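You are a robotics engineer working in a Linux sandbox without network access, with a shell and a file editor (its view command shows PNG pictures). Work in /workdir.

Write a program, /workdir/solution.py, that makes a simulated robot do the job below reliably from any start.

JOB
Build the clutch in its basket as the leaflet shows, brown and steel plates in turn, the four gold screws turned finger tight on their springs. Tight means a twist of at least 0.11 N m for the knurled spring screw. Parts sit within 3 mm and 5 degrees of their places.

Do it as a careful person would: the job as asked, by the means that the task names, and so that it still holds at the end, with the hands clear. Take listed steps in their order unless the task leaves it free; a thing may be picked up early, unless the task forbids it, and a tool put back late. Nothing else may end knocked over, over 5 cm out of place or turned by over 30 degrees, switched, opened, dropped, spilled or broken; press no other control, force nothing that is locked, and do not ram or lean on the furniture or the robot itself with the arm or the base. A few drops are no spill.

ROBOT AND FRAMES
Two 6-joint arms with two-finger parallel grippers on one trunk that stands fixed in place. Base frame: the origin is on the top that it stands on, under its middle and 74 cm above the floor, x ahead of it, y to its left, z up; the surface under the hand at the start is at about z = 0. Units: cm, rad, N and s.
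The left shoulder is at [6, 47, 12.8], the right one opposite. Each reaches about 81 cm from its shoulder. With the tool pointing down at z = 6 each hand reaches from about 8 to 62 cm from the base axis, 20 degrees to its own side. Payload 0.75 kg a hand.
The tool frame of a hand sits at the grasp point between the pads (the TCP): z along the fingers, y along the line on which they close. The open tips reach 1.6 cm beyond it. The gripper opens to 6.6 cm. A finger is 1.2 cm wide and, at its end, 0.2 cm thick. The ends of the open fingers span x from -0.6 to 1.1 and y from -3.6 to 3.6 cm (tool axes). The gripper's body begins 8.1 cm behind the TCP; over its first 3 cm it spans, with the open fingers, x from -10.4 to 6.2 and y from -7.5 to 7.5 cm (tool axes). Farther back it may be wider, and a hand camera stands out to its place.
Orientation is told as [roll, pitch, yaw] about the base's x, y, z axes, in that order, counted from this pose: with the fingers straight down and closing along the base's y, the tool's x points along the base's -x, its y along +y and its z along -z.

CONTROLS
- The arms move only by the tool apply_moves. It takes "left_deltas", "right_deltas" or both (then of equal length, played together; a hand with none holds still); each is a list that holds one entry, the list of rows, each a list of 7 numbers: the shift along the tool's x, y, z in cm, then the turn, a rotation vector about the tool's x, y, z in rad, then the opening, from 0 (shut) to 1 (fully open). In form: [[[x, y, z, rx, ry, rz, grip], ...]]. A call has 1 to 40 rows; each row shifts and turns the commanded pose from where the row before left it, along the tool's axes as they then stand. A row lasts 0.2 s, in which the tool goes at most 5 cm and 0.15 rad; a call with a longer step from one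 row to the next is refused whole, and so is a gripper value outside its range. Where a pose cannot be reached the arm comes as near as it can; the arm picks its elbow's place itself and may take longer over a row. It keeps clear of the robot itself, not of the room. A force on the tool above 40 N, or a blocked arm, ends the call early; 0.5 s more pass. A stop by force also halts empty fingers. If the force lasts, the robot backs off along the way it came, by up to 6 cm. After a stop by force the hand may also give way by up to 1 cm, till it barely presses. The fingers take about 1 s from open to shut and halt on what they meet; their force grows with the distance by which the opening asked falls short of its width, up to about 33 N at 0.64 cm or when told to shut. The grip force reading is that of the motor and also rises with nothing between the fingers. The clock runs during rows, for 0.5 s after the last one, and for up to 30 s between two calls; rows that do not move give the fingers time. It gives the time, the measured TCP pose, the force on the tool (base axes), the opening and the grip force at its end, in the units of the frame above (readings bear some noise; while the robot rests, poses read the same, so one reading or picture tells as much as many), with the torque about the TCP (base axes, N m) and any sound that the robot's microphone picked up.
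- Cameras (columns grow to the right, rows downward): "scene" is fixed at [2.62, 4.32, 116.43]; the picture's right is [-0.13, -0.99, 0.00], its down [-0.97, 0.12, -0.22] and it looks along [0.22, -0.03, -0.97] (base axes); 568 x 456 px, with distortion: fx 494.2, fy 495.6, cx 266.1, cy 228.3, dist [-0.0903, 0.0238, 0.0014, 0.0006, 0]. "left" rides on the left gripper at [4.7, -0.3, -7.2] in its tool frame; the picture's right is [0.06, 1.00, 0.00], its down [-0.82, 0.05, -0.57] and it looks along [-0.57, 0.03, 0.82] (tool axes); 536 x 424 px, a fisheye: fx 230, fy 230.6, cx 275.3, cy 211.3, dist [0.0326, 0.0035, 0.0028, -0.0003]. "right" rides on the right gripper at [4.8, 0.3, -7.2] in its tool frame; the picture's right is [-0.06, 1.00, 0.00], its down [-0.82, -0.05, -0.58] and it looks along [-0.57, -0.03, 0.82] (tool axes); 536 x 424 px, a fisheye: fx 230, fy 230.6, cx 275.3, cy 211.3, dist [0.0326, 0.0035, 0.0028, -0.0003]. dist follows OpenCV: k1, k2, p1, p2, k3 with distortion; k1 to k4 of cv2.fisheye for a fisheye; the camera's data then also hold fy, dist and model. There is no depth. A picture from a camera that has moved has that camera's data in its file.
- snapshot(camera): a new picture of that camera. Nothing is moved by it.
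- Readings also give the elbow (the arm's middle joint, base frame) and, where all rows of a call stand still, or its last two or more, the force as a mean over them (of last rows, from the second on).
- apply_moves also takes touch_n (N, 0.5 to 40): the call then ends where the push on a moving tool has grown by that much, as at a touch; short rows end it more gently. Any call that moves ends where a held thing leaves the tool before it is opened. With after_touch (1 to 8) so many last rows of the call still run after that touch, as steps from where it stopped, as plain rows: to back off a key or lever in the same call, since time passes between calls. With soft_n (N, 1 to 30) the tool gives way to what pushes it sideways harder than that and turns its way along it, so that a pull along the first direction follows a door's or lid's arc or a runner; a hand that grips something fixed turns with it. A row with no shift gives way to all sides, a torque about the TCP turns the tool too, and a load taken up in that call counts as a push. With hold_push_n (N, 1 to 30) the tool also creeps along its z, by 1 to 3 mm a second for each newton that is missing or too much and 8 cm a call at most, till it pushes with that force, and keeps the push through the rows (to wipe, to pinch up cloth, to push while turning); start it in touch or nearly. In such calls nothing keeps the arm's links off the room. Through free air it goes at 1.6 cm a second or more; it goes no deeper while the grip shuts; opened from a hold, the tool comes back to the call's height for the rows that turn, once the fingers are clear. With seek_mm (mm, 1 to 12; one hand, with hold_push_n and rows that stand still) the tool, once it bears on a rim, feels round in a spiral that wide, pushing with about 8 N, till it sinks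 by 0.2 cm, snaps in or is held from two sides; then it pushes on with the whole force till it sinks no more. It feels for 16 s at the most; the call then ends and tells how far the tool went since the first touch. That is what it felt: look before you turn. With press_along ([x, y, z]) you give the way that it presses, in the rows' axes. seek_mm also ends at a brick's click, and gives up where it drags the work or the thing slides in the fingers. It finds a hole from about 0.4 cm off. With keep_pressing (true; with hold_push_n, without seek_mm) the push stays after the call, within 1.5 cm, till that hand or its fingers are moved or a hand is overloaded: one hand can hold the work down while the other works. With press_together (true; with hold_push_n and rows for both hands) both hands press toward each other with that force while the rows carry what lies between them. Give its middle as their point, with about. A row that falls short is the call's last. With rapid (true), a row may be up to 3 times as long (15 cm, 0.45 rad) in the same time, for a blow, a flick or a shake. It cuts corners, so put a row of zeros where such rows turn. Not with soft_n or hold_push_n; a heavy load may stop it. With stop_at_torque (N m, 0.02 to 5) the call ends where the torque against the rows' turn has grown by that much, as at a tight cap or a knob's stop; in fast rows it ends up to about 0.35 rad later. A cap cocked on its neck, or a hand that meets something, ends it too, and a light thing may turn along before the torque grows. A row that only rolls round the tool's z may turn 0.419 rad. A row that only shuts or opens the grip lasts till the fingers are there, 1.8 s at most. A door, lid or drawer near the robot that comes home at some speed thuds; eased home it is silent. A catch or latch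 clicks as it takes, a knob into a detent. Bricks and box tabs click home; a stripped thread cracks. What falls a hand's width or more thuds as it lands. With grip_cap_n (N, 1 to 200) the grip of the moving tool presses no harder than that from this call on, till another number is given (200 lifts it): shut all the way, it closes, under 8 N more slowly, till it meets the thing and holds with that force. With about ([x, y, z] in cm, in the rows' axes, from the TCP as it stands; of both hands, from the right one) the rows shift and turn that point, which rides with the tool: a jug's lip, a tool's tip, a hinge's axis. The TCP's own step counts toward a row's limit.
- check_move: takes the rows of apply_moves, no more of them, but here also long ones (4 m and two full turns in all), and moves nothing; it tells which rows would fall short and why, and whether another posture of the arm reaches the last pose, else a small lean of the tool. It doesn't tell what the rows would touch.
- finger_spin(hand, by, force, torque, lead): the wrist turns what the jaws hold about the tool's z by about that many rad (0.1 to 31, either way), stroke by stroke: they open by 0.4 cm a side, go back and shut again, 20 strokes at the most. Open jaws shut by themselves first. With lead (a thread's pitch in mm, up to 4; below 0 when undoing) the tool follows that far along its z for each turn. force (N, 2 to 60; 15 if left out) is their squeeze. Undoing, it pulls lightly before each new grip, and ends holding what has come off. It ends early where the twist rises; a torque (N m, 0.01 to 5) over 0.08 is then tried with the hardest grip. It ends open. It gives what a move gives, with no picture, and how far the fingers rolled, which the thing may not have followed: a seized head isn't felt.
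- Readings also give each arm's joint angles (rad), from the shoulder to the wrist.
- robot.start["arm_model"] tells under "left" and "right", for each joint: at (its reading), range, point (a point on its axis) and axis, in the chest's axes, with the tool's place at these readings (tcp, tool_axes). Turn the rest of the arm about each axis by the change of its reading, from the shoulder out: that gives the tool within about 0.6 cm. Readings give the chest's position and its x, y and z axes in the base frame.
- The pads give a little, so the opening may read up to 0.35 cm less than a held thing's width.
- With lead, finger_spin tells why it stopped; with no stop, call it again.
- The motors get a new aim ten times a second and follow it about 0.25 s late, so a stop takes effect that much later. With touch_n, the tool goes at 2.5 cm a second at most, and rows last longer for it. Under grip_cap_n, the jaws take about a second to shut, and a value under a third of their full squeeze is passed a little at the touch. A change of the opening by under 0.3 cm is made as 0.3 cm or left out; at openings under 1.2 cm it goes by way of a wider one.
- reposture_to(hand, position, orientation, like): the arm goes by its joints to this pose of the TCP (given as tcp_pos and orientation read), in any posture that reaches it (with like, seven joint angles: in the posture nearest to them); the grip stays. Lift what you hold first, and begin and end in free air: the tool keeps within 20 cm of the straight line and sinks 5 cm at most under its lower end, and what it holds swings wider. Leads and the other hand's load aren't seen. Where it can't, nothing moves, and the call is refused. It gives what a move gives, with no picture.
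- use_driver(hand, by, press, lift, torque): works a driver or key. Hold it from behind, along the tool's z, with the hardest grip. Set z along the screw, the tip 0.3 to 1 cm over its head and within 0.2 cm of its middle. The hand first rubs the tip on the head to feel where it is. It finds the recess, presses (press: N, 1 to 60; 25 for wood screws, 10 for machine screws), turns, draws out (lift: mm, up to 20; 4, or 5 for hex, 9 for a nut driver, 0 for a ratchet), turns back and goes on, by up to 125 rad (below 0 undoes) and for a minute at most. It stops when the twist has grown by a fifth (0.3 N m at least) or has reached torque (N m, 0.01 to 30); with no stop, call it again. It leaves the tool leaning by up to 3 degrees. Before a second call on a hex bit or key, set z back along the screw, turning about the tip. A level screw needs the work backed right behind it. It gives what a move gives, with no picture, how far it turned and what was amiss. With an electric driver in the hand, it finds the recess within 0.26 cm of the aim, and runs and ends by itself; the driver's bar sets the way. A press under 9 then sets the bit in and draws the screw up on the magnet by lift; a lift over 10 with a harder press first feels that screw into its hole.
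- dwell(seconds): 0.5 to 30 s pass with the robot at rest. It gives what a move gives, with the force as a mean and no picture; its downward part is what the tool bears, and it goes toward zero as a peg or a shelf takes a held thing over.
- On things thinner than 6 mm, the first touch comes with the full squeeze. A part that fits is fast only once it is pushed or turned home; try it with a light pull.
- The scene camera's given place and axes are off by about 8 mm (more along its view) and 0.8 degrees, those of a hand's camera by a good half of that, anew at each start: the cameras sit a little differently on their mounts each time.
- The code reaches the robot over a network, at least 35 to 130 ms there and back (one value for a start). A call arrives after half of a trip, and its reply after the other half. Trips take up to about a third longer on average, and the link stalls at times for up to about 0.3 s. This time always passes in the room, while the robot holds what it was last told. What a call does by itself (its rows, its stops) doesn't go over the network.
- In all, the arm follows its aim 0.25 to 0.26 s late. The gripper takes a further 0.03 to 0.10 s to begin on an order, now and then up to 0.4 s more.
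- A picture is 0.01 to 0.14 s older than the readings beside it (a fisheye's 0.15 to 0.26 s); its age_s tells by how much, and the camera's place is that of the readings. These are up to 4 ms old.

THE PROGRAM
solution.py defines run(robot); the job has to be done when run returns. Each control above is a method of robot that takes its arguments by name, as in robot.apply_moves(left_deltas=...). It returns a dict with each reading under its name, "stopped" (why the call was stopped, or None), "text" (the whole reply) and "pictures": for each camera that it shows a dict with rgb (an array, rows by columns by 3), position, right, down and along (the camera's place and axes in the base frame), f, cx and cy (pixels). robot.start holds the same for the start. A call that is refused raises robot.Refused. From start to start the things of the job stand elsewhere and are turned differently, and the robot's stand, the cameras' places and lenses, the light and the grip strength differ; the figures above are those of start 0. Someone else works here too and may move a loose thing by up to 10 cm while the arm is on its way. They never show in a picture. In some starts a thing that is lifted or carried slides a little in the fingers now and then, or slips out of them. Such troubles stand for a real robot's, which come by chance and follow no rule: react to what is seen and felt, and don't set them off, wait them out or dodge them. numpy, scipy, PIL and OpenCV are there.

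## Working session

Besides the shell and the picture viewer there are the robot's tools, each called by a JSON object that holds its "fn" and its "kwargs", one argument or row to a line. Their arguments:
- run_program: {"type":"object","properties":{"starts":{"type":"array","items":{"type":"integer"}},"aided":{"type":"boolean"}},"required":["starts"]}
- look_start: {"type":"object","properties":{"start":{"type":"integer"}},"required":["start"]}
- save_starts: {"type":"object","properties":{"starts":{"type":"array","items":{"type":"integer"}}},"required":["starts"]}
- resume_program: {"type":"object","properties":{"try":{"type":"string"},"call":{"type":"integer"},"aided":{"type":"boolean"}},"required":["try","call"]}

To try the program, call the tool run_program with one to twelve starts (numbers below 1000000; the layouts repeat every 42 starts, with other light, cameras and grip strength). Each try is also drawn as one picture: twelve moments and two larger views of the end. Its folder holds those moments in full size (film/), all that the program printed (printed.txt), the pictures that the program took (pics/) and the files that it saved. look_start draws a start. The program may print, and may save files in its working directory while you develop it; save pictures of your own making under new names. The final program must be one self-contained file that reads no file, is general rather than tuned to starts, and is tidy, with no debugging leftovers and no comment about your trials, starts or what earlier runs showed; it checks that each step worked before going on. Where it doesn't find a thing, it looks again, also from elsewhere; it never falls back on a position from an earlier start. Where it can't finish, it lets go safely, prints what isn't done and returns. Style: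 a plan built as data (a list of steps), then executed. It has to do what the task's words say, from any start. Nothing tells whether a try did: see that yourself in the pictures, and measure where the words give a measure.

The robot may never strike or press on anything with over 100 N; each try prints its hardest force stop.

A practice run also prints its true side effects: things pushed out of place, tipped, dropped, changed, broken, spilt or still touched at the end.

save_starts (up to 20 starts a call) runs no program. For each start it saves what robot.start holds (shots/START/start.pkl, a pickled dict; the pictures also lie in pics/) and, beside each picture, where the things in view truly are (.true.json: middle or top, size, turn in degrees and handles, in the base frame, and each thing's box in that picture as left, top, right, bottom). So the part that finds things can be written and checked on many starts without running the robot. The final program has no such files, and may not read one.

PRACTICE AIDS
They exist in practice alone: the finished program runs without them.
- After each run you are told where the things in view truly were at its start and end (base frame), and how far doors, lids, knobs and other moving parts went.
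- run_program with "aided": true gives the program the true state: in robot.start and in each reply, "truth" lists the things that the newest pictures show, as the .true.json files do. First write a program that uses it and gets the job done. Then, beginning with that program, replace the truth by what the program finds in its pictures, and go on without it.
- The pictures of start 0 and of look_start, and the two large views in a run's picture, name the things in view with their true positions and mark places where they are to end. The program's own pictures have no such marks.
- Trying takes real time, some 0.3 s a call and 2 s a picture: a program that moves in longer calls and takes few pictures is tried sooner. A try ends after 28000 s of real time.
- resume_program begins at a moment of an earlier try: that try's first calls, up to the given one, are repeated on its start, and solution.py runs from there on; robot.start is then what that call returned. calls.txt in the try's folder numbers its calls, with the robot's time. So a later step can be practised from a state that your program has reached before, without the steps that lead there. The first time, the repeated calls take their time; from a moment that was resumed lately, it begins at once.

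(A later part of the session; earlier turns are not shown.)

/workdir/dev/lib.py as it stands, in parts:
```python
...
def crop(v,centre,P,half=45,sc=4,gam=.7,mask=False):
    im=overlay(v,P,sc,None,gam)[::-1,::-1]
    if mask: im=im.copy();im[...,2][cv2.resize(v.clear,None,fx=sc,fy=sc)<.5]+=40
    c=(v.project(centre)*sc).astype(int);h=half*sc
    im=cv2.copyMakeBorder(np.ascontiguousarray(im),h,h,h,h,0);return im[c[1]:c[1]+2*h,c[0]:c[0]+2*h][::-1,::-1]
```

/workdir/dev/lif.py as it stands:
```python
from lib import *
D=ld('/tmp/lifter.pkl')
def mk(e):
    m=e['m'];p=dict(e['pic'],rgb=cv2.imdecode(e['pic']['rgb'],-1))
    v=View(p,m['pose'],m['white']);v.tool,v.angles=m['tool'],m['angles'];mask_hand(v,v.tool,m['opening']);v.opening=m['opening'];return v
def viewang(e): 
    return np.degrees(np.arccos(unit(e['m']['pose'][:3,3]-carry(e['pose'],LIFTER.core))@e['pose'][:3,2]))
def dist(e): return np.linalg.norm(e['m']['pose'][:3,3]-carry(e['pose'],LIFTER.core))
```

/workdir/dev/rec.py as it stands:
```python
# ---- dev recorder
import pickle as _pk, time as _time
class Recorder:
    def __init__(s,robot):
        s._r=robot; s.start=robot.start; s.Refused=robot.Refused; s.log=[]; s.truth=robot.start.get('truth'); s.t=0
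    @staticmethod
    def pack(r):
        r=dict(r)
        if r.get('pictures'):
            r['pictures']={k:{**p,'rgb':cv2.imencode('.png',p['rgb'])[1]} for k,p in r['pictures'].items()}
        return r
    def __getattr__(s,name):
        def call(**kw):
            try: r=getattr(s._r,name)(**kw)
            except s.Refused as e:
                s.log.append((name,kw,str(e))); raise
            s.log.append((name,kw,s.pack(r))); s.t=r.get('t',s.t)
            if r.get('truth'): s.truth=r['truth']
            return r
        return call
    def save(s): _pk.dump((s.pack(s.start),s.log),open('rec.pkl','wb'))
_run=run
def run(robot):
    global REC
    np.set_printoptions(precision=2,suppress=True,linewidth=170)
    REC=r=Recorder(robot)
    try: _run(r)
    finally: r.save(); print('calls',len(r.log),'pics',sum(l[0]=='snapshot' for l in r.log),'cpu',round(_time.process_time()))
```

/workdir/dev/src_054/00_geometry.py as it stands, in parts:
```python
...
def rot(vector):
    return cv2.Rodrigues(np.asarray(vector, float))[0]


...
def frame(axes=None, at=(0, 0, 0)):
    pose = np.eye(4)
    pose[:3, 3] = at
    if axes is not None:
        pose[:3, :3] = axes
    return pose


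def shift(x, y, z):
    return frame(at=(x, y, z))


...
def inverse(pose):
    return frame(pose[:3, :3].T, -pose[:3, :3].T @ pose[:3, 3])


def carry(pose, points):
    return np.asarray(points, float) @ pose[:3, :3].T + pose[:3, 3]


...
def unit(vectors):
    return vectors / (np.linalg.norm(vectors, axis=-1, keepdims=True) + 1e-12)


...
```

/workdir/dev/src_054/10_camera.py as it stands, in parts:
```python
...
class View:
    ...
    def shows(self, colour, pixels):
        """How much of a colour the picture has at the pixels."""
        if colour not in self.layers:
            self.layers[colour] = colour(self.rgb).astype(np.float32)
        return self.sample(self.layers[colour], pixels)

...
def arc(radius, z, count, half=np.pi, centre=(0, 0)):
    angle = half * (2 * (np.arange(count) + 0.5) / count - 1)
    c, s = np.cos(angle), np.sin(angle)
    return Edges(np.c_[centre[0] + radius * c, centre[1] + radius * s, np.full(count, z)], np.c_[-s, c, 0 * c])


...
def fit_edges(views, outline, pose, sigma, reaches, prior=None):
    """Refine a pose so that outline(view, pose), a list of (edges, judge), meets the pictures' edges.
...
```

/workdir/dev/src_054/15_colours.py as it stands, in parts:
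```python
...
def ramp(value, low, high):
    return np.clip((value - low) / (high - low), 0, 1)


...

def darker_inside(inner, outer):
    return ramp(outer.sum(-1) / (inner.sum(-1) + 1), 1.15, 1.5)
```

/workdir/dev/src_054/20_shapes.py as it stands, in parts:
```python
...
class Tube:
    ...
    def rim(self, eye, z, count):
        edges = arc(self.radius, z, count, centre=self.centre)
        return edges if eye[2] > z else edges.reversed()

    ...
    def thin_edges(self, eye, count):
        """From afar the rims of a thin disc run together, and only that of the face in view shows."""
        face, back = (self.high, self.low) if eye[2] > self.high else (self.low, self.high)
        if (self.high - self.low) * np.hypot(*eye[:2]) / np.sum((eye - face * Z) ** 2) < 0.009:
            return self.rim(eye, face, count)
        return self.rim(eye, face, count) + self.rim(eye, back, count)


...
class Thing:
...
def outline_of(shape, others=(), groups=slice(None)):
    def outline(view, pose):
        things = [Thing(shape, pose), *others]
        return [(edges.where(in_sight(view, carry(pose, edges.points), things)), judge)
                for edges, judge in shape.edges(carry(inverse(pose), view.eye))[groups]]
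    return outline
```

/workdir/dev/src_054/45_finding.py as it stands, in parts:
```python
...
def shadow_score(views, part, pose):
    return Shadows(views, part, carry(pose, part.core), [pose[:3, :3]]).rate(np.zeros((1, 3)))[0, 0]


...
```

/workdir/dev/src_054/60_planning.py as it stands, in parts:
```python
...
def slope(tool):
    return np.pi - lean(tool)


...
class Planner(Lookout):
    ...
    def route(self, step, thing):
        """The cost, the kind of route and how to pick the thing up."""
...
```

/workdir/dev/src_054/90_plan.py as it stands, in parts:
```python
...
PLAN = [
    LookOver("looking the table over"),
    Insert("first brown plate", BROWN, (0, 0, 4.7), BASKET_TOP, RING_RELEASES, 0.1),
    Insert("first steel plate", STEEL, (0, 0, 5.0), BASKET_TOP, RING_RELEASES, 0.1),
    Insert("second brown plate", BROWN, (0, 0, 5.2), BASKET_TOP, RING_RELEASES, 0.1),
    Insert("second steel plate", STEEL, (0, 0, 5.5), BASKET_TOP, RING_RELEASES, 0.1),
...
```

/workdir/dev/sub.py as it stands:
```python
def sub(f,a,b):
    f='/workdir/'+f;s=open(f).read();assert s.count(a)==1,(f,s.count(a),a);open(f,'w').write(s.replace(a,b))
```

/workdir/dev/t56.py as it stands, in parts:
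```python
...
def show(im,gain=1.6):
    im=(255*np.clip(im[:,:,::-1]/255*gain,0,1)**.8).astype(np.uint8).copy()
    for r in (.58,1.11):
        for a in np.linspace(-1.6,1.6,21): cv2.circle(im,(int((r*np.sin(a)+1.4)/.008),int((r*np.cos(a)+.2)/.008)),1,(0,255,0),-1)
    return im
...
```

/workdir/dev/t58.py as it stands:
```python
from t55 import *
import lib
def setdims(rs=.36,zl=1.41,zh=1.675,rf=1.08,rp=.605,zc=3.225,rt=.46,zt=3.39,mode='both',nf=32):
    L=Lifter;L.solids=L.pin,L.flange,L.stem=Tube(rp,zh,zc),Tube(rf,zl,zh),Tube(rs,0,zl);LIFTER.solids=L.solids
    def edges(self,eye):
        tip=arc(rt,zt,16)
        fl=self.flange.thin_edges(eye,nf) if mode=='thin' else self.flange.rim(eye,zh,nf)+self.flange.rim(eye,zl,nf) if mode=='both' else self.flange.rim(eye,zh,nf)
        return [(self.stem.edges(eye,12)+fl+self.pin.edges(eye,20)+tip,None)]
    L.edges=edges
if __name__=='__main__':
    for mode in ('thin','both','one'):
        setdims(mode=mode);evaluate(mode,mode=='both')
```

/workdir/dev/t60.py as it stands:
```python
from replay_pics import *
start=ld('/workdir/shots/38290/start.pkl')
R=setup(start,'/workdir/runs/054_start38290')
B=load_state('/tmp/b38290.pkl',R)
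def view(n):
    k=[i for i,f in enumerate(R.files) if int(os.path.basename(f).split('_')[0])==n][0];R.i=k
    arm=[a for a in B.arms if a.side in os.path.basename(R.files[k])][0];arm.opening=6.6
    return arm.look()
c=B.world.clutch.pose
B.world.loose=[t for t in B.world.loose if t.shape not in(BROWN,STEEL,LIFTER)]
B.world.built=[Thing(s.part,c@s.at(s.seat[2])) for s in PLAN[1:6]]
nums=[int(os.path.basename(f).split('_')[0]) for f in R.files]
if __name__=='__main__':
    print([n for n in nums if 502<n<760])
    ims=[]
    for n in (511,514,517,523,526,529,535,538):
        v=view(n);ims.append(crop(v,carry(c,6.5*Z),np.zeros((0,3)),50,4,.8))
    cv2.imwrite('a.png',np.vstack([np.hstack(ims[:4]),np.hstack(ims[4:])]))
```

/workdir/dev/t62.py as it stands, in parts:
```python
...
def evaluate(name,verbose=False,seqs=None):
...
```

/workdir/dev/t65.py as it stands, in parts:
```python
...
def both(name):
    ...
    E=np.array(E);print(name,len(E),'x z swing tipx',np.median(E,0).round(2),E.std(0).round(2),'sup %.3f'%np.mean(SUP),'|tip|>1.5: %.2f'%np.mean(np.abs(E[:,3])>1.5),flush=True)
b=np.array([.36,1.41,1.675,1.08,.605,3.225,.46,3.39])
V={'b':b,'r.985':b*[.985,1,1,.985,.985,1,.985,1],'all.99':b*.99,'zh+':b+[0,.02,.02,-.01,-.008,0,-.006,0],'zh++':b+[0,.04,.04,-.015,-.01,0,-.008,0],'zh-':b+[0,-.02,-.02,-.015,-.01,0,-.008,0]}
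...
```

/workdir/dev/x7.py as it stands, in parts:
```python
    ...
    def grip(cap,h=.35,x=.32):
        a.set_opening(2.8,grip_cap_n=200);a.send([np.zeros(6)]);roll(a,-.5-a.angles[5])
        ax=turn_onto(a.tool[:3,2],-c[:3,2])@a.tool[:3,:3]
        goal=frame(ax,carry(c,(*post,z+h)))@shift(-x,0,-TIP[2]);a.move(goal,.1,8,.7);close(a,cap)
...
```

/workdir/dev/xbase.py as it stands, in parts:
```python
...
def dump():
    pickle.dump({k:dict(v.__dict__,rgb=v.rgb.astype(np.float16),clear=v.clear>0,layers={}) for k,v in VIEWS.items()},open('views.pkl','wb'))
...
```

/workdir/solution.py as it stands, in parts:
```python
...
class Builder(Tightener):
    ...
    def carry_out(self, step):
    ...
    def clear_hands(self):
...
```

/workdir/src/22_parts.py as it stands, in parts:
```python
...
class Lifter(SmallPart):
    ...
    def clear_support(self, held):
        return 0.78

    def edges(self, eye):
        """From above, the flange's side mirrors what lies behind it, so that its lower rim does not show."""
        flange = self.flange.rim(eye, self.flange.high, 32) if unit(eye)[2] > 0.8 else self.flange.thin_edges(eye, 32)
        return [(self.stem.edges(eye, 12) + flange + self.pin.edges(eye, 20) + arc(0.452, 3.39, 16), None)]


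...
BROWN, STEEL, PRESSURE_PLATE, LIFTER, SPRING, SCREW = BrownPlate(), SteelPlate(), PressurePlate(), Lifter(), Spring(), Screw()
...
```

View /workdir/dev/a.png

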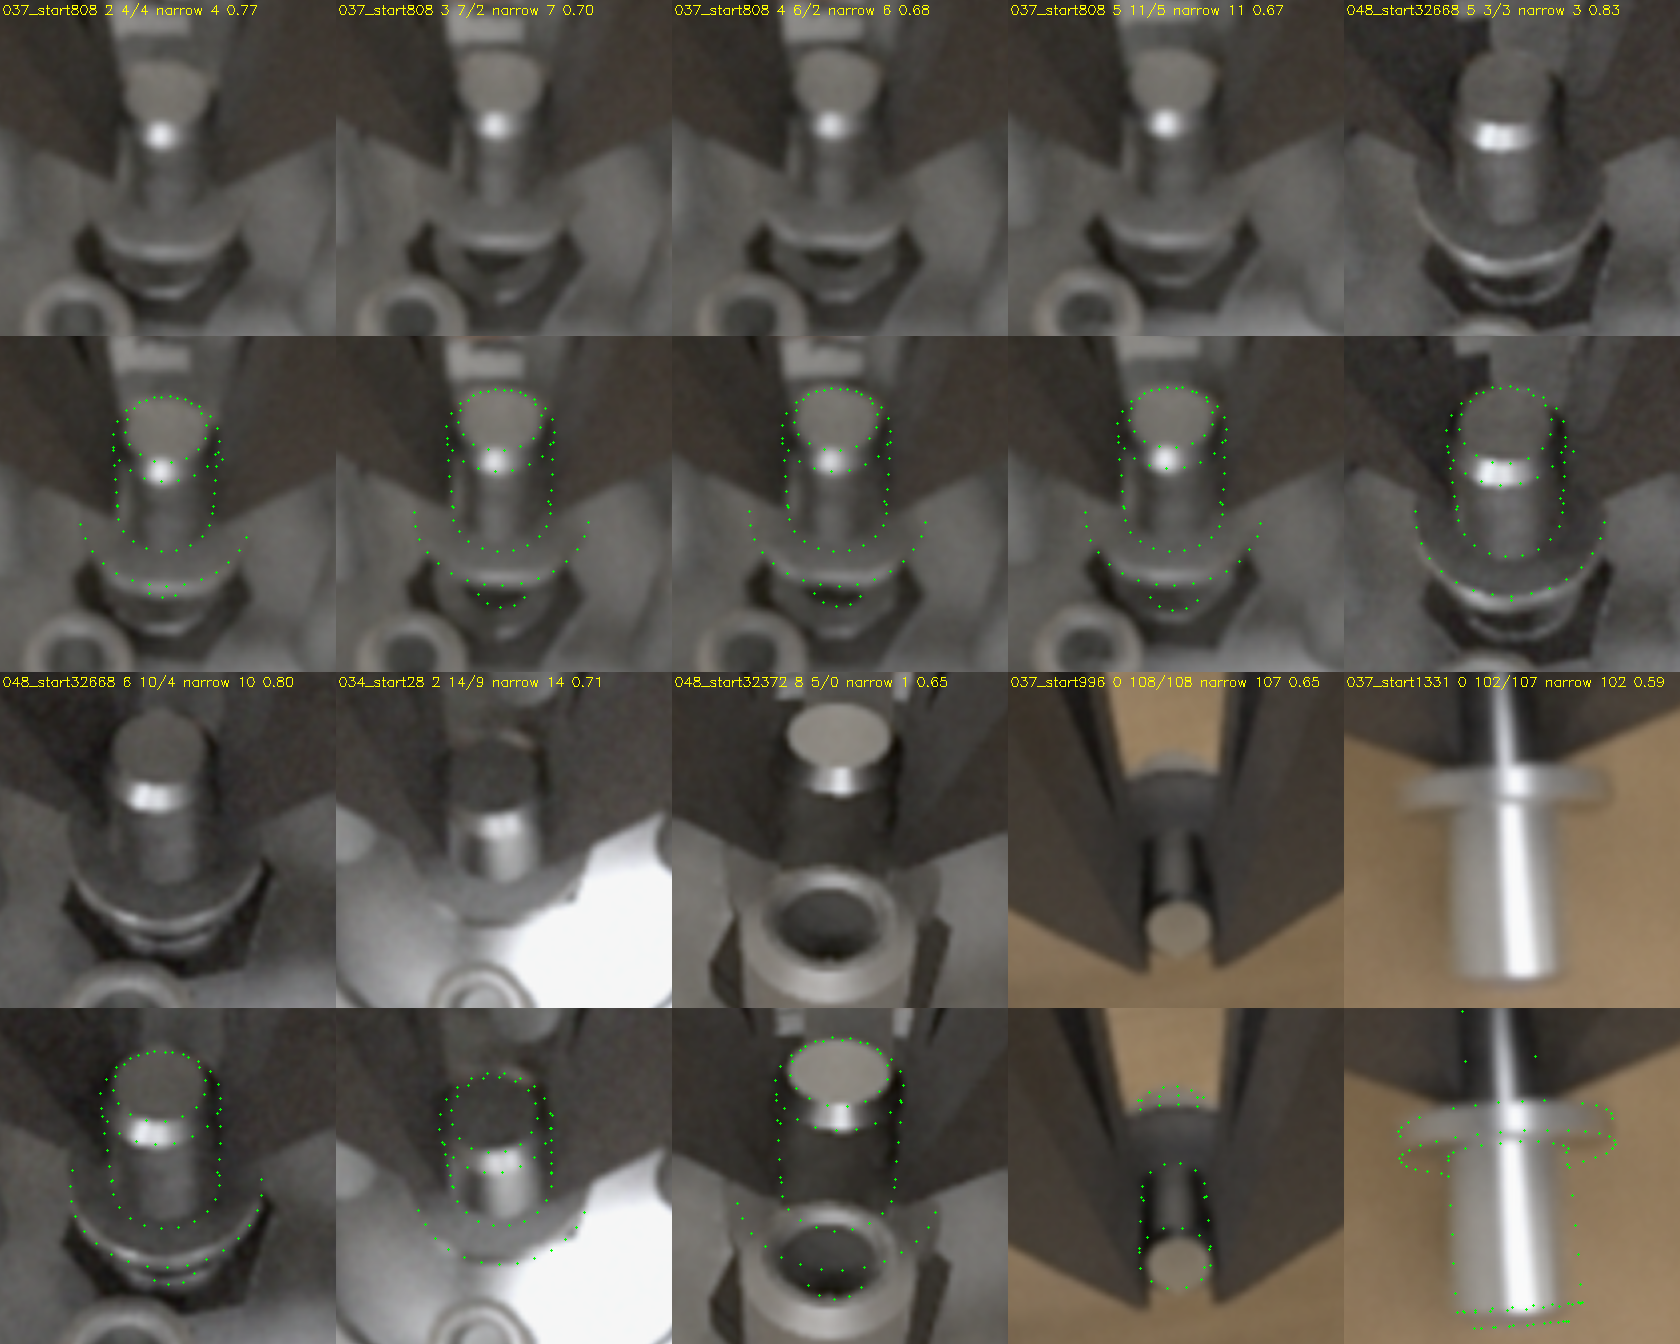

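```bash
cd /workdir/dev; cat > t67.py <<'E'
import sys
mode=sys.argv[1];sys.argv=sys.argv[:1]
from lib import *
def soft(i,o): return ramp(o.sum(-1)/(i.sum(-1)+1),0.85,1.05)
def edges(self,eye):
    rest=self.stem.edges(eye,12)+self.pin.edges(eye,20)+arc(0.452,3.39,16)
    if unit(eye)[2]<=0.8 or mode=='thin': return [(rest+self.flange.thin_edges(eye,32),None)]
    top=self.flange.rim(eye,self.flange.high,32)
    if mode=='dark': return [(rest,None),(top,darker_inside)]
    if mode=='soft': return [(rest,None),(top,soft)]
    if mode=='both': return [(rest+self.flange.rim(eye,self.flange.low,32),None),(top,soft)]
Lifter.edges=edges
Lifter.clear_support=lambda s,h:.76 if h[2,2]<-.5 else .6
import t62
t62.evaluate(mode,True)
src=open('t65.py').read().split('b=np.array')[0];exec(src);both(mode)
E
(python t67.py dark > /tmp/o1.txt &  python t67.py soft > /tmp/o2.txt; wait;python t67.py both > /tmp/o3.txt &  python t67.py thin > /tmp/o4.txt; wait); cut -c1-220 /tmp/o[1234].txt
```

```text
034_start28 86 1/0(70) 3/2(76) 14/9(69) 1/1(76) 1/1(72) 0/1(80) 1/2(72) 0/1(70) 1/1(70)
037_start1331 109 56/61(61)
037_start1331 113 61/61(82) 3/3(87) 1/1(77) 7/1(69) 2/2(70)
dark 556 trouble 0 |err|>3.5: 3 >8: 0 rms 0.90 sup pct [0.59 0.69 0.74 0.79 0.86] tip [-0.29  0.06] [0.78 0.28]
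dark 147 x z swing tipx [-0.37  0.67 -0.31 -0.28] [0.57 0.66 0.88 0.72] sup 0.775 |tip|>1.5: 0.07
037_start1331 109 56/61(61)
soft 556 trouble 0 |err|>3.5: 1 >8: 0 rms 0.84 sup pct [0.64 0.71 0.76 0.8  0.87] tip [-0.42  0.03] [0.76 0.28]
soft 147 x z swing tipx [-0.47  0.55 -0.19 -0.4 ] [0.49 0.61 0.78 0.61] sup 0.794 |tip|>1.5: 0.03
030_start13 89 1/1(77) 1/4(73) 16/5(75) 11/1(71) 17/4(71) 19/4(72) 20/5(66) 20/6(69) 19/3(73) 17/4(67) 10/1(68) 12/0(67) 20/4(74) 20/5(66)
037_start1224 89 1/1(73) 1/1(69) 1/5(66) 1/5(66) 1/6(67) 1/5(66) 1/6(63) 3/1(73) 3/2(66)
037_start1331 109 56/61(61)
037_start1589 89 0/1(73) 2/1(80) 3/1(73) 2/1(76) 2/0(73) 2/1(74) 6/1(69) 1/0(64) 2/0(71) 1/1(72) 2/2(65)
both 556 trouble 0 |err|>3.5: 19 >8: 12 rms 1.15 sup pct [0.64 0.69 0.74 0.79 0.85] tip [-0.25  0.06] [0.77 0.37]
both 147 x z swing tipx [-0.35  0.6  -0.45 -0.24] [0.61 0.64 1.07 0.81] sup 0.783 |tip|>1.5: 0.10
030_start13 89 1/1(72) 1/4(73) 17/5(77) 11/1(70) 17/4(72) 19/4(72) 20/5(67) 20/6(70) 19/3(70) 18/4(67) 18/1(70) 16/0(67) 21/4(73) 21/5(66)
037_start1224 89 1/1(75) 1/1(66) 1/5(66) 1/5(66) 1/6(67) 1/5(66) 1/6(63) 2/1(71) 3/2(64)
037_start1331 109 56/61(61)
037_start1740 106 1/1(79) 5/3(77) 1/1(74) 5/4(78) 4/4(72) 5/4(80) 5/2(69) 6/6(78) 7/6(78) 6/6(74) 4/5(74) 4/5(77) 5/5(80) 5/5(75) 4/5(78) 4/5(73) 2/4(77) 5/5(77) 4/5(74) 2/3(80) 5/6(76) 6/6(76) 1/3(77) 18/21(73) 15/16(83
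047_start29703 89 1/0(85) 2/1(80) 2/0(82) 8/3(77) 4/3(78) 4/4(82) 4/3(80) 4/4(82)
thin 556 trouble 0 |err|>3.5: 20 >8: 13 rms 1.17 sup pct [0.65 0.71 0.75 0.79 0.86] tip [-0.17  0.09] [0.79 0.37]
thin 147 x z swing tipx [-0.3   0.6  -0.55 -0.09] [0.65 0.77 1.1  0.83] sup 0.785 |tip|>1.5: 0.09
```

```bash
cd /workdir; cat > dev/e.py <<'E'
from sub import sub
sub('src/22_parts.py',"""        return 0.78

    def edges(self, eye):
        \"\"\"From above, the flange's side mirrors what lies behind it, so that its lower rim does not show.\"\"\"
        flange = self.flange.rim(eye, self.flange.high, 32) if unit(eye)[2] > 0.8 else self.flange.thin_edges(eye, 32)
        return [(self.stem.edges(eye, 12) + flange + self.pin.edges(eye, 20) + arc(0.452, 3.39, 16), None)]
""","""        return 0.76 if held[2, 2] < -0.5 else 0.6

    def edges(self, eye):
        \"\"\"Seen from above, the flange's side is a thin bright band whose lower rim hardly shows.\"\"\"
        steep = unit(eye)[2] > 0.8
        flange = (self.flange.rim(eye, self.flange.high, 32), no_brighter_inside) if steep else (self.flange.thin_edges(eye, 32), None)
        return [(self.stem.edges(eye, 12) + self.pin.edges(eye, 20) + arc(0.452, 3.39, 16), None), flange]
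""")
sub('src/15_colours.py',"""def darker_inside(inner, outer):
""","""def no_brighter_inside(inner, outer):
    return ramp(outer.sum(-1) / (inner.sum(-1) + 1), 0.85, 1.05)


def darker_inside(inner, outer):
""")
E
python dev/e.py; cd dev; cat > t68.py <<'E'
from t60 import *
V=[view(n) for n in (511,514,517)];others=B.world.things
t0=time.time();res=[]
for a in np.arange(24)*np.pi/12:
    pose=c@shift(0,0,6.65)@frame(rot(a*Z)@rot(1.6*Y))@shift(0,0,-1.57)
    f=fit_edges(V,outline_of(LIFTER,others),pose,[.3,.3,.3,.2,.2,.05],(6,4,3,2,1.5));res.append((f.support,a,f.pose))
res.sort(key=lambda r:-r[0]);print([(round(r[0],2),round(r[1],2)) for r in res[:8]],time.time()-t0)
pose=res[0][2];print(inverse(c)@pose)
pickle.dump(inverse(c)@pose,open('/tmp/lying.pkl','wb'))
W=[view(n) for n in (511,514,517,523,526,529,535,538)]
for v in W: print(round(fit_edges([v],outline_of(LIFTER,others),pose,[.2,.2,.2,.05,.05,.05],(4,3,2,1.5)).support,2),round(shadow_score([v],LIFTER,pose),2),end='; ')
ims=[crop(v,carry(c,6.5*Z),pts(v,LIFTER,pose,others),50,4,.8) for v in W[:4]];cv2.imwrite('a.png',np.hstack(ims))
th=Thing(LIFTER,pose);B.world.loose.append(th);B.setbacks=0
step=PLAN[6];t0=time.time();r=B.route(step,th);print(r[0],r[1],time.time()-t0)
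if r[2]: print(r[2].arm.side,r[2].grip.upper,r[2].opening,slope(pose@r[2].pose))
E
python t68.py
```

```text
[(0.59, np.float64(1.57)), (0.58, np.float64(1.31)), (0.55, np.float64(4.45)), (0.54, np.float64(1.83)), (0.53, np.float64(3.67)), (0.53, np.float64(2.88)), (0.51, np.float64(5.76)), (0.51, np.float64(4.71))] 3.3762917518615723
[[-0.012 -0.993  0.118 -0.189]
 [-0.234  0.117  0.965 -1.513]
 [-0.972 -0.016 -0.234  7.019]
 [ 0.     0.     0.     1.   ]]
0.64 0.07; 0.91 0.07; 0.63 -0.02; 0.74 0.04; 0.78 0.16; 0.81 0.28; 0.7 0.04; 0.79 0.07; inf None 8.00928282737732
```

View /workdir/dev/a.png

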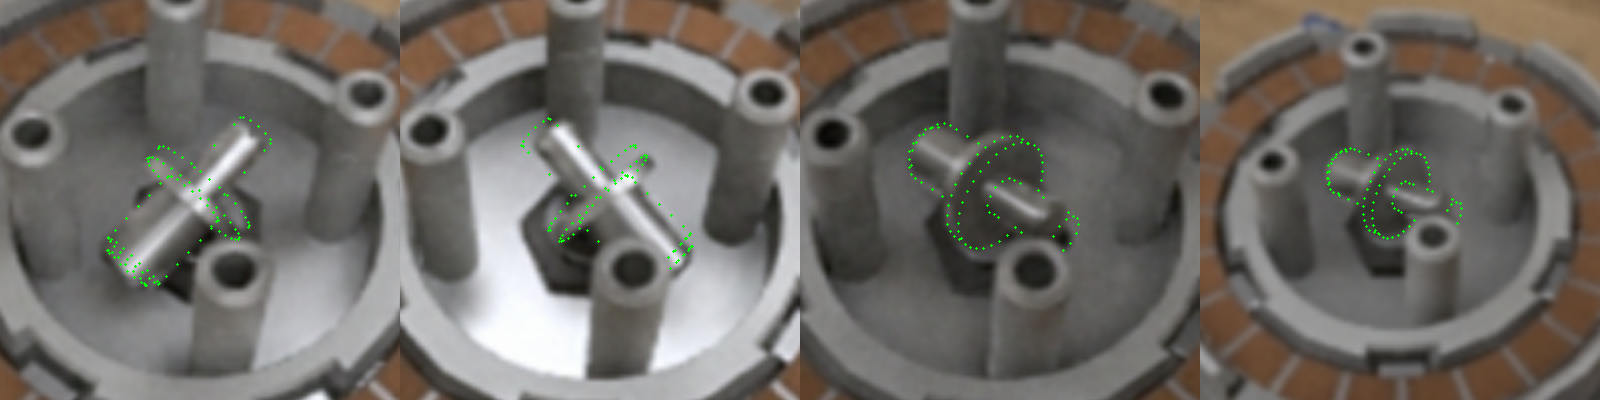

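```bash
cd /workdir; cat dev/xstop.py; cat dev/build.py; cat > dev/xstop.py <<'E'
def _run0(robot):
    B=Builder(robot,[step.part for step in PLAN if isinstance(step,Insert)])
    try:
        for step in (PLAN[0],PLAN[6]): B.carry_out(step)
    except Trouble as t: print('STOP',t)
    B.clear_hands()
E
python dev/build.py xbase xexp xl xstop; tail -12 solution.py
```

```text
def _stop(s,step):
    if PLAN.index(step)>=3: raise Trouble('dev stop')
hook(Builder,'carry_out',None,_stop)
_fx=find_fixtures
def find_fixtures(views,shape,chart,others):
    r=_fx(views,shape,chart,others);log('fixtures',type(shape).__name__,len(views),'views',[np.round(t.pose[:2,3],1) for t in r],[np.round(a.white,3) for a in CUR['B'].arms])
    if not CUR.get('missed'): CUR['missed']=1;return []
    return r
import sys,glob
parts=[open(f).read().strip('\n') for f in sorted(glob.glob('/workdir/src/*.py'))]
args=sys.argv[1:]
if args!=['final']:
    parts+=[open(f'/workdir/dev/{a}.py').read() for a in args]+[open('/workdir/dev/rec.py').read()]
open('/workdir/solution.py','w').write('\n\n\n'.join(parts)+'\n')
compile(open('/workdir/solution.py').read(),'solution','exec')
            if r.get('truth'): s.truth=r['truth']
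            return r
        return call
    def save(s): _pk.dump((s.pack(s.start),s.log),open('rec.pkl','wb'))
_run=run
def run(robot):
    global REC
    np.set_printoptions(precision=2,suppress=True,linewidth=170)
    REC=r=Recorder(robot)
    try: _run(r)
    finally: r.save(); print('calls',len(r.log),'pics',sum(l[0]=='snapshot' for l in r.log),'cpu',round(_time.process_time()))
```

{"fn": "run_program", "kwargs": {
  "starts": [38290,34400,5009,1740,26,808],
  "aided": true
}}

```text
start 38290: the program ran to its end; ended at 271 s after 157 calls; force stops 0; side effects: none; picture: runs/056_start38290/film.png
truly, at the start (base frame, cm): brown friction plate middle [28.5, 24.0, 1.5], turned -90.0 degrees; steel clutch plate middle [30.5, -14.4, 1.4], turned -90.0 degrees; brown friction plate middle [28.5, 40.0, 1.5], turned -90.0 degrees; steel clutch plate middle [28.4, -29.0, 1.4], turned -89.0 degrees; brown friction plate middle [44.5, 24.0, 1.5], turned -90.0 degrees; clutch lifter middle [8.8, -8.3, 1.7], turned 29.0 degrees; pressure plate middle [48.4, 44.2, 1.3], turned -143.0 degrees; green clutch spring middle [43.1, -22.0, 1.2], turned 6.0 degrees; green clutch spring middle [35.3, -39.1, 1.2], turned 143.0 degrees; green clutch spring middle [38.7, -30.7, 1.2], turned -109.0 degrees; green clutch spring middle [43.1, -4.0, 1.2], turned 19.0 degrees; knurled spring screw middle [48.8, 5.0, 1.2], turned 140.0 degrees; knurled spring screw middle [20.8, -33.9, 1.0], turned -7.0 degrees; knurled spring screw middle [36.3, -18.2, 1.2], turned 74.0 degrees; knurled spring screw middle [48.4, -39.9, 1.2], turned -75.0 degrees; leaflet middle [63.9, 0.9, 13.3], turned -89.0 degrees
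truly, at the end (base frame, cm): brown friction plate middle [28.5, 24.0, 1.5], turned -90.0 degrees; steel clutch plate middle [30.5, -14.4, 1.4], turned -90.0 degrees; brown friction plate middle [28.5, 40.0, 1.5], turned -90.0 degrees; steel clutch plate middle [28.4, -29.0, 1.4], turned -89.0 degrees; brown friction plate middle [44.5, 24.0, 1.5], turned -90.0 degrees; clutch lifter middle [33.0, 5.0, 6.3], turned -3.0 degrees; pressure plate middle [48.4, 44.2, 1.3], turned -143.0 degrees; green clutch spring middle [43.1, -22.0, 1.2], turned 6.0 degrees; green clutch spring middle [35.3, -39.1, 1.2], turned 143.0 degrees; green clutch spring middle [38.7, -30.7, 1.2], turned -109.0 degrees; green clutch spring middle [43.1, -4.0, 1.2], turned 19.0 degrees; knurled spring screw middle [48.8, 5.0, 1.2], turned 140.0 degrees; knurled spring screw middle [20.8, -33.9, 1.0], turned -7.0 degrees; knurled spring screw middle [36.3, -18.2, 1.2], turned 74.0 degrees; knurled spring screw middle [48.4, -39.9, 1.2], turned -75.0 degrees
t 271.2 MB 550
calls 157 pics 51 cpu 36

start 34400: the program ran to its end; ended at 291 s after 176 calls; force stops 0; side effects: none; picture: runs/056_start34400/film.png
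truly, at the start (base frame, cm): brown friction plate middle [28.5, 19.0, 1.5], turned -90.0 degrees; steel clutch plate middle [27.0, -17.8, 1.4], turned -90.0 degrees; brown friction plate middle [28.5, 35.0, 1.5], turned -90.0 degrees; steel clutch plate middle [24.9, -36.4, 1.3], turned -93.0 degrees; brown friction plate middle [44.5, 19.0, 1.5], turned -90.0 degrees; clutch lifter middle [42.7, 7.6, 1.7], turned 70.0 degrees; pressure plate middle [45.0, 39.0, 1.3], turned -20.0 degrees; green clutch spring middle [52.2, 7.7, 1.2], turned 67.0 degrees; green clutch spring middle [41.9, -11.0, 1.2], turned -168.0 degrees; green clutch spring middle [38.3, -22.7, 1.2], turned -57.0 degrees; green clutch spring middle [52.1, -6.2, 1.2], turned -30.0 degrees; knurled spring screw middle [35.5, -19.0, 1.2], turned -135.0 degrees; knurled spring screw middle [50.5, 0.2, 1.2], turned 17.0 degrees; knurled spring screw middle [27.6, -26.8, 1.0], turned 84.0 degrees; knurled spring screw middle [48.7, -6.7, 1.2], turned -1.0 degrees; leaflet middle [65.6, -4.1, 13.3], turned -92.0 degrees
truly, at the end (base frame, cm): brown friction plate middle [28.5, 19.0, 1.5], turned -90.0 degrees; steel clutch plate middle [27.0, -17.8, 1.4], turned -90.0 degrees; brown friction plate middle [28.5, 35.0, 1.5], turned -90.0 degrees; steel clutch plate middle [24.9, -36.4, 1.3], turned -93.0 degrees; brown friction plate middle [44.5, 19.0, 1.5], turned -90.0 degrees; clutch lifter middle [33.0, 0.0, 6.3], turned 25.0 degrees; pressure plate middle [45.0, 39.0, 1.3], turned -20.0 degrees; green clutch spring middle [52.2, 7.7, 1.2], turned 67.0 degrees; green clutch spring middle [41.9, -11.0, 1.2], turned -168.0 degrees; green clutch spring middle [38.3, -22.7, 1.2], turned -57.0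 degrees; green clutch spring middle [52.1, -6.2, 1.2], turned -30.0 degrees; knurled spring screw middle [35.5, -19.0, 1.2], turned -135.0 degrees; knurled spring screw middle [50.5, 0.2, 1.2], turned 17.0 degrees; knurled spring screw middle [27.6, -26.8, 1.0], turned 84.0 degrees; knurled spring screw middle [48.7, -6.7, 1.2], turned -1.0 degrees
t 291.4 MB 552
calls 176 pics 54 cpu 33

start 5009: the program ran to its end; ended at 312 s after 197 calls; force stops 0; side effects: none; picture: runs/056_start5009/film.png
truly, at the start (base frame, cm): brown friction plate middle [28.5, 19.0, 1.5], turned -90.0 degrees; steel clutch plate middle [20.9, -16.0, 0.8], turned -114.0 degrees; brown friction plate middle [28.5, 35.0, 1.5], turned -90.0 degrees; steel clutch plate middle [27.1, -34.6, 1.4], turned -90.0 degrees; brown friction plate middle [44.5, 19.0, 1.5], turned -90.0 degrees; clutch lifter middle [46.1, -5.0, 1.7], turned -33.0 degrees; pressure plate middle [42.9, 37.6, 1.3], turned -3.0 degrees; green clutch spring middle [42.4, -26.0, 1.2], turned -75.0 degrees; green clutch spring middle [52.9, -14.8, 1.2], turned 9.0 degrees; green clutch spring middle [40.5, -32.2, 1.2], turned 127.0 degrees; green clutch spring middle [37.2, -37.1, 1.2], turned 96.0 degrees; knurled spring screw middle [27.3, -42.2, 1.2], turned 25.0 degrees; knurled spring screw middle [26.0, -18.5, 2.4], turned 61.0 degrees; knurled spring screw middle [19.5, -24.2, 1.0], turned -54.0 degrees; knurled spring screw middle [45.3, -12.4, 1.2], turned 57.0 degrees; leaflet middle [66.6, 3.2, 13.3], turned -89.0 degrees
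truly, at the end (base frame, cm): brown friction plate middle [28.5, 19.0, 1.5], turned -90.0 degrees; steel clutch plate middle [20.9, -16.0, 0.8], turned -114.0 degrees; brown friction plate middle [28.5, 35.0, 1.5], turned -90.0 degrees; steel clutch plate middle [27.1, -34.6, 1.4], turned -90.0 degrees; brown friction plate middle [44.5, 19.0, 1.5], turned -90.0 degrees; clutch lifter middle [33.0, 0.0, 6.3], turned -32.0 degrees; pressure plate middle [42.9, 37.6, 1.3], turned -3.0 degrees; green clutch spring middle [42.4, -26.0, 1.2], turned -75.0 degrees; green clutch spring middle [52.9, -14.8, 1.2], turned 9.0 degrees; green clutch spring middle [40.5, -32.2, 1.2], turned 127.0 degrees; green clutch spring middle [37.2, -37.1, 1.2], turned 96.0 degrees; knurled spring screw middle [27.3, -42.2, 1.2], turned 25.0 degrees; knurled spring screw middle [26.0, -18.5, 2.4], turned 61.0 degrees; knurled spring screw middle [19.5, -24.2, 1.0], turned -54.0 degrees; knurled spring screw middle [45.3, -12.4, 1.2], turned 57.0 degrees
t 312.3 MB 552
calls 197 pics 58 cpu 33

start 1740: the program ran to its end; ended at 280 s after 169 calls; force stops 0; side effects: none; picture: runs/056_start1740/film.png
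truly, at the start (base frame, cm): brown friction plate middle [23.5, 9.0, 1.5], turned -90.0 degrees; steel clutch plate middle [18.6, -25.5, 0.8], turned -97.0 degrees; brown friction plate middle [23.5, 25.0, 1.5], turned -90.0 degrees; steel clutch plate middle [23.5, -45.0, 1.4], turned -90.0 degrees; brown friction plate middle [39.5, 9.0, 1.5], turned -90.0 degrees; clutch lifter middle [37.4, -27.5, 1.7], turned -12.0 degrees; pressure plate middle [44.0, 31.2, 1.3], turned -170.0 degrees; green clutch spring middle [45.2, -21.6, 1.2], turned -166.0 degrees; green clutch spring middle [32.6, -57.1, 1.2], turned -131.0 degrees; green clutch spring middle [41.3, -15.3, 1.2], turned 83.0 degrees; green clutch spring middle [56.9, -42.7, 1.2], turned -87.0 degrees; knurled spring screw middle [38.4, -9.3, 0.9], turned -23.0 degrees; knurled spring screw middle [23.8, -54.2, 1.2], turned -42.0 degrees; knurled spring screw middle [24.2, -36.0, 1.4], turned 21.0 degrees; knurled spring screw middle [15.4, -18.4, 1.0], turned -166.0 degrees; leaflet middle [61.0, -13.9, 13.3], turned -90.0 degrees
truly, at the end (base frame, cm): brown friction plate middle [23.5, 9.0, 1.5], turned -90.0 degrees; steel clutch plate middle [18.6, -25.5, 0.8], turned -97.0 degrees; brown friction plate middle [23.5, 25.0, 1.5], turned -90.0 degrees; steel clutch plate middle [23.5, -45.0, 1.4], turned -90.0 degrees; brown friction plate middle [39.5, 9.0, 1.5], turned -90.0 degrees; clutch lifter middle [28.0, -10.0, 6.3], turned 9.0 degrees; pressure plate middle [44.0, 31.2, 1.3], turned -170.0 degrees; green clutch spring middle [45.2, -21.6, 1.2], turned -166.0 degrees; green clutch spring middle [32.6, -57.1, 1.2], turned -131.0 degrees; green clutch spring middle [41.3, -15.3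, 1.2], turned 83.0 degrees; green clutch spring middle [56.9, -42.7, 1.2], turned -87.0 degrees; knurled spring screw middle [38.4, -9.3, 0.9], turned -23.0 degrees; knurled spring screw middle [23.8, -54.2, 1.2], turned -42.0 degrees; knurled spring screw middle [24.2, -36.0, 1.4], turned 21.0 degrees; knurled spring screw middle [15.4, -18.4, 1.0], turned -166.0 degrees
t 280.1 MB 547
calls 169 pics 53 cpu 32

start 26: the program ran to its end; ended at 274 s after 170 calls; force stops 0; side effects: none; picture: runs/056_start26/film.png
truly, at the start (base frame, cm): brown friction plate middle [23.5, 24.0, 1.5], turned -90.0 degrees; steel clutch plate middle [23.6, -14.5, 1.4], turned -88.0 degrees; brown friction plate middle [23.5, 40.0, 1.5], turned -90.0 degrees; steel clutch plate middle [23.5, -30.0, 1.4], turned -90.0 degrees; brown friction plate middle [39.5, 24.0, 1.5], turned -90.0 degrees; clutch lifter middle [44.5, -3.9, 1.7], turned -174.0 degrees; pressure plate middle [55.5, 38.3, 1.3], turned -138.0 degrees; green clutch spring middle [33.8, -22.1, 1.2], turned 131.0 degrees; green clutch spring middle [5.3, -31.5, 1.2], turned 133.0 degrees; green clutch spring middle [47.8, 6.3, 1.2], turned 117.0 degrees; green clutch spring middle [37.4, -14.0, 1.2], turned 51.0 degrees; knurled spring screw middle [34.5, -9.0, 1.2], turned 32.0 degrees; knurled spring screw middle [23.9, -6.5, 1.2], turned -147.0 degrees; knurled spring screw middle [19.9, -29.3, 2.0], turned -64.0 degrees; knurled spring screw middle [25.5, -21.6, 1.2], turned 100.0 degrees; leaflet middle [61.4, 4.7, 13.3], turned -92.0 degrees
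truly, at the end (base frame, cm): brown friction plate middle [23.5, 24.0, 1.5], turned -90.0 degrees; steel clutch plate middle [23.6, -14.5, 1.4], turned -88.0 degrees; brown friction plate middle [23.5, 40.0, 1.5], turned -90.0 degrees; steel clutch plate middle [23.5, -30.0, 1.4], turned -90.0 degrees; brown friction plate middle [39.5, 24.0, 1.5], turned -90.0 degrees; clutch lifter middle [28.0, 5.0, 6.3], turned -146.0 degrees; pressure plate middle [55.5, 38.3, 1.3], turned -138.0 degrees; green clutch spring middle [33.8, -22.1, 1.2], turned 131.0 degrees; green clutch spring middle [5.3, -31.5, 1.2], turned 133.0 degrees; green clutch spring middle [47.8, 6.3, 1.2], turned 117.0 degrees; green clutch spring middle [37.4, -14.0, 1.2], turned 51.0 degrees; knurled spring screw middle [34.5, -9.0, 1.2], turned 32.0 degrees; knurled spring screw middle [23.9, -6.5, 1.2], turned -147.0 degrees; knurled spring screw middle [19.9, -29.3, 2.0], turned -64.0 degrees; knurled spring screw middle [25.5, -21.6, 1.2], turned 100.0 degrees
t 273.8 MB 551
calls 170 pics 53 cpu 32

start 808: the program ran to its end; ended at 292 s after 177 calls; force stops 0; side effects: none; picture: runs/056_start808/film.png
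truly, at the start (base frame, cm): brown friction plate middle [23.5, 24.0, 1.5], turned -90.0 degrees; steel clutch plate middle [29.2, -10.6, 1.0], turned -90.0 degrees; brown friction plate middle [23.5, 40.0, 1.5], turned -90.0 degrees; steel clutch plate middle [14.8, -31.9, 0.3], turned -61.0 degrees; brown friction plate middle [39.5, 24.0, 1.5], turned -90.0 degrees; clutch lifter middle [40.7, -1.2, 1.7], turned -5.0 degrees; pressure plate middle [43.1, 45.0, 1.3], turned 142.0 degrees; green clutch spring middle [45.6, 4.3, 1.2], turned -155.0 degrees; green clutch spring middle [46.5, -1.5, 1.2], turned -153.0 degrees; green clutch spring middle [48.3, -26.2, 1.2], turned 104.0 degrees; green clutch spring middle [12.1, 0.1, 1.2], turned 160.0 degrees; knurled spring screw middle [44.6, -10.2, 1.4], turned 167.0 degrees; knurled spring screw middle [47.5, -39.7, 1.2], turned -106.0 degrees; knurled spring screw middle [6.5, -31.5, 1.2], turned 146.0 degrees; knurled spring screw middle [47.3, -30.8, 1.2], turned 161.0 degrees; leaflet middle [62.9, -2.8, 13.3], turned -90.0 degrees
truly, at the end (base frame, cm): brown friction plate middle [23.5, 24.0, 1.5], turned -90.0 degrees; steel clutch plate middle [29.2, -10.6, 1.0], turned -90.0 degrees; brown friction plate middle [23.5, 40.0, 1.5], turned -90.0 degrees; steel clutch plate middle [14.8, -31.9, 0.3], turned -61.0 degrees; brown friction plate middle [39.5, 24.0, 1.5], turned -90.0 degrees; clutch lifter middle [28.0, 5.0, 6.3], turned 12.0 degrees; pressure plate middle [43.1, 45.0, 1.3], turned 142.0 degrees; green clutch spring middle [45.6, 4.3, 1.2], turned -155.0 degrees; green clutch spring middle [46.5, -1.5, 1.2], turned -153.0 degrees; green clutch spring middle [48.3, -26.2, 1.2], turned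 104.0 degrees; green clutch spring middle [12.1, 0.1, 1.2], turned 160.0 degrees; knurled spring screw middle [44.6, -10.2, 1.4], turned 167.0 degrees; knurled spring screw middle [47.5, -39.7, 1.2], turned -106.0 degrees; knurled spring screw middle [6.5, -31.5, 1.2], turned 146.0 degrees; knurled spring screw middle [47.3, -30.8, 1.2], turned 161.0 degrees
t 291.6 MB 549
calls 177 pics 54 cpu 33
```

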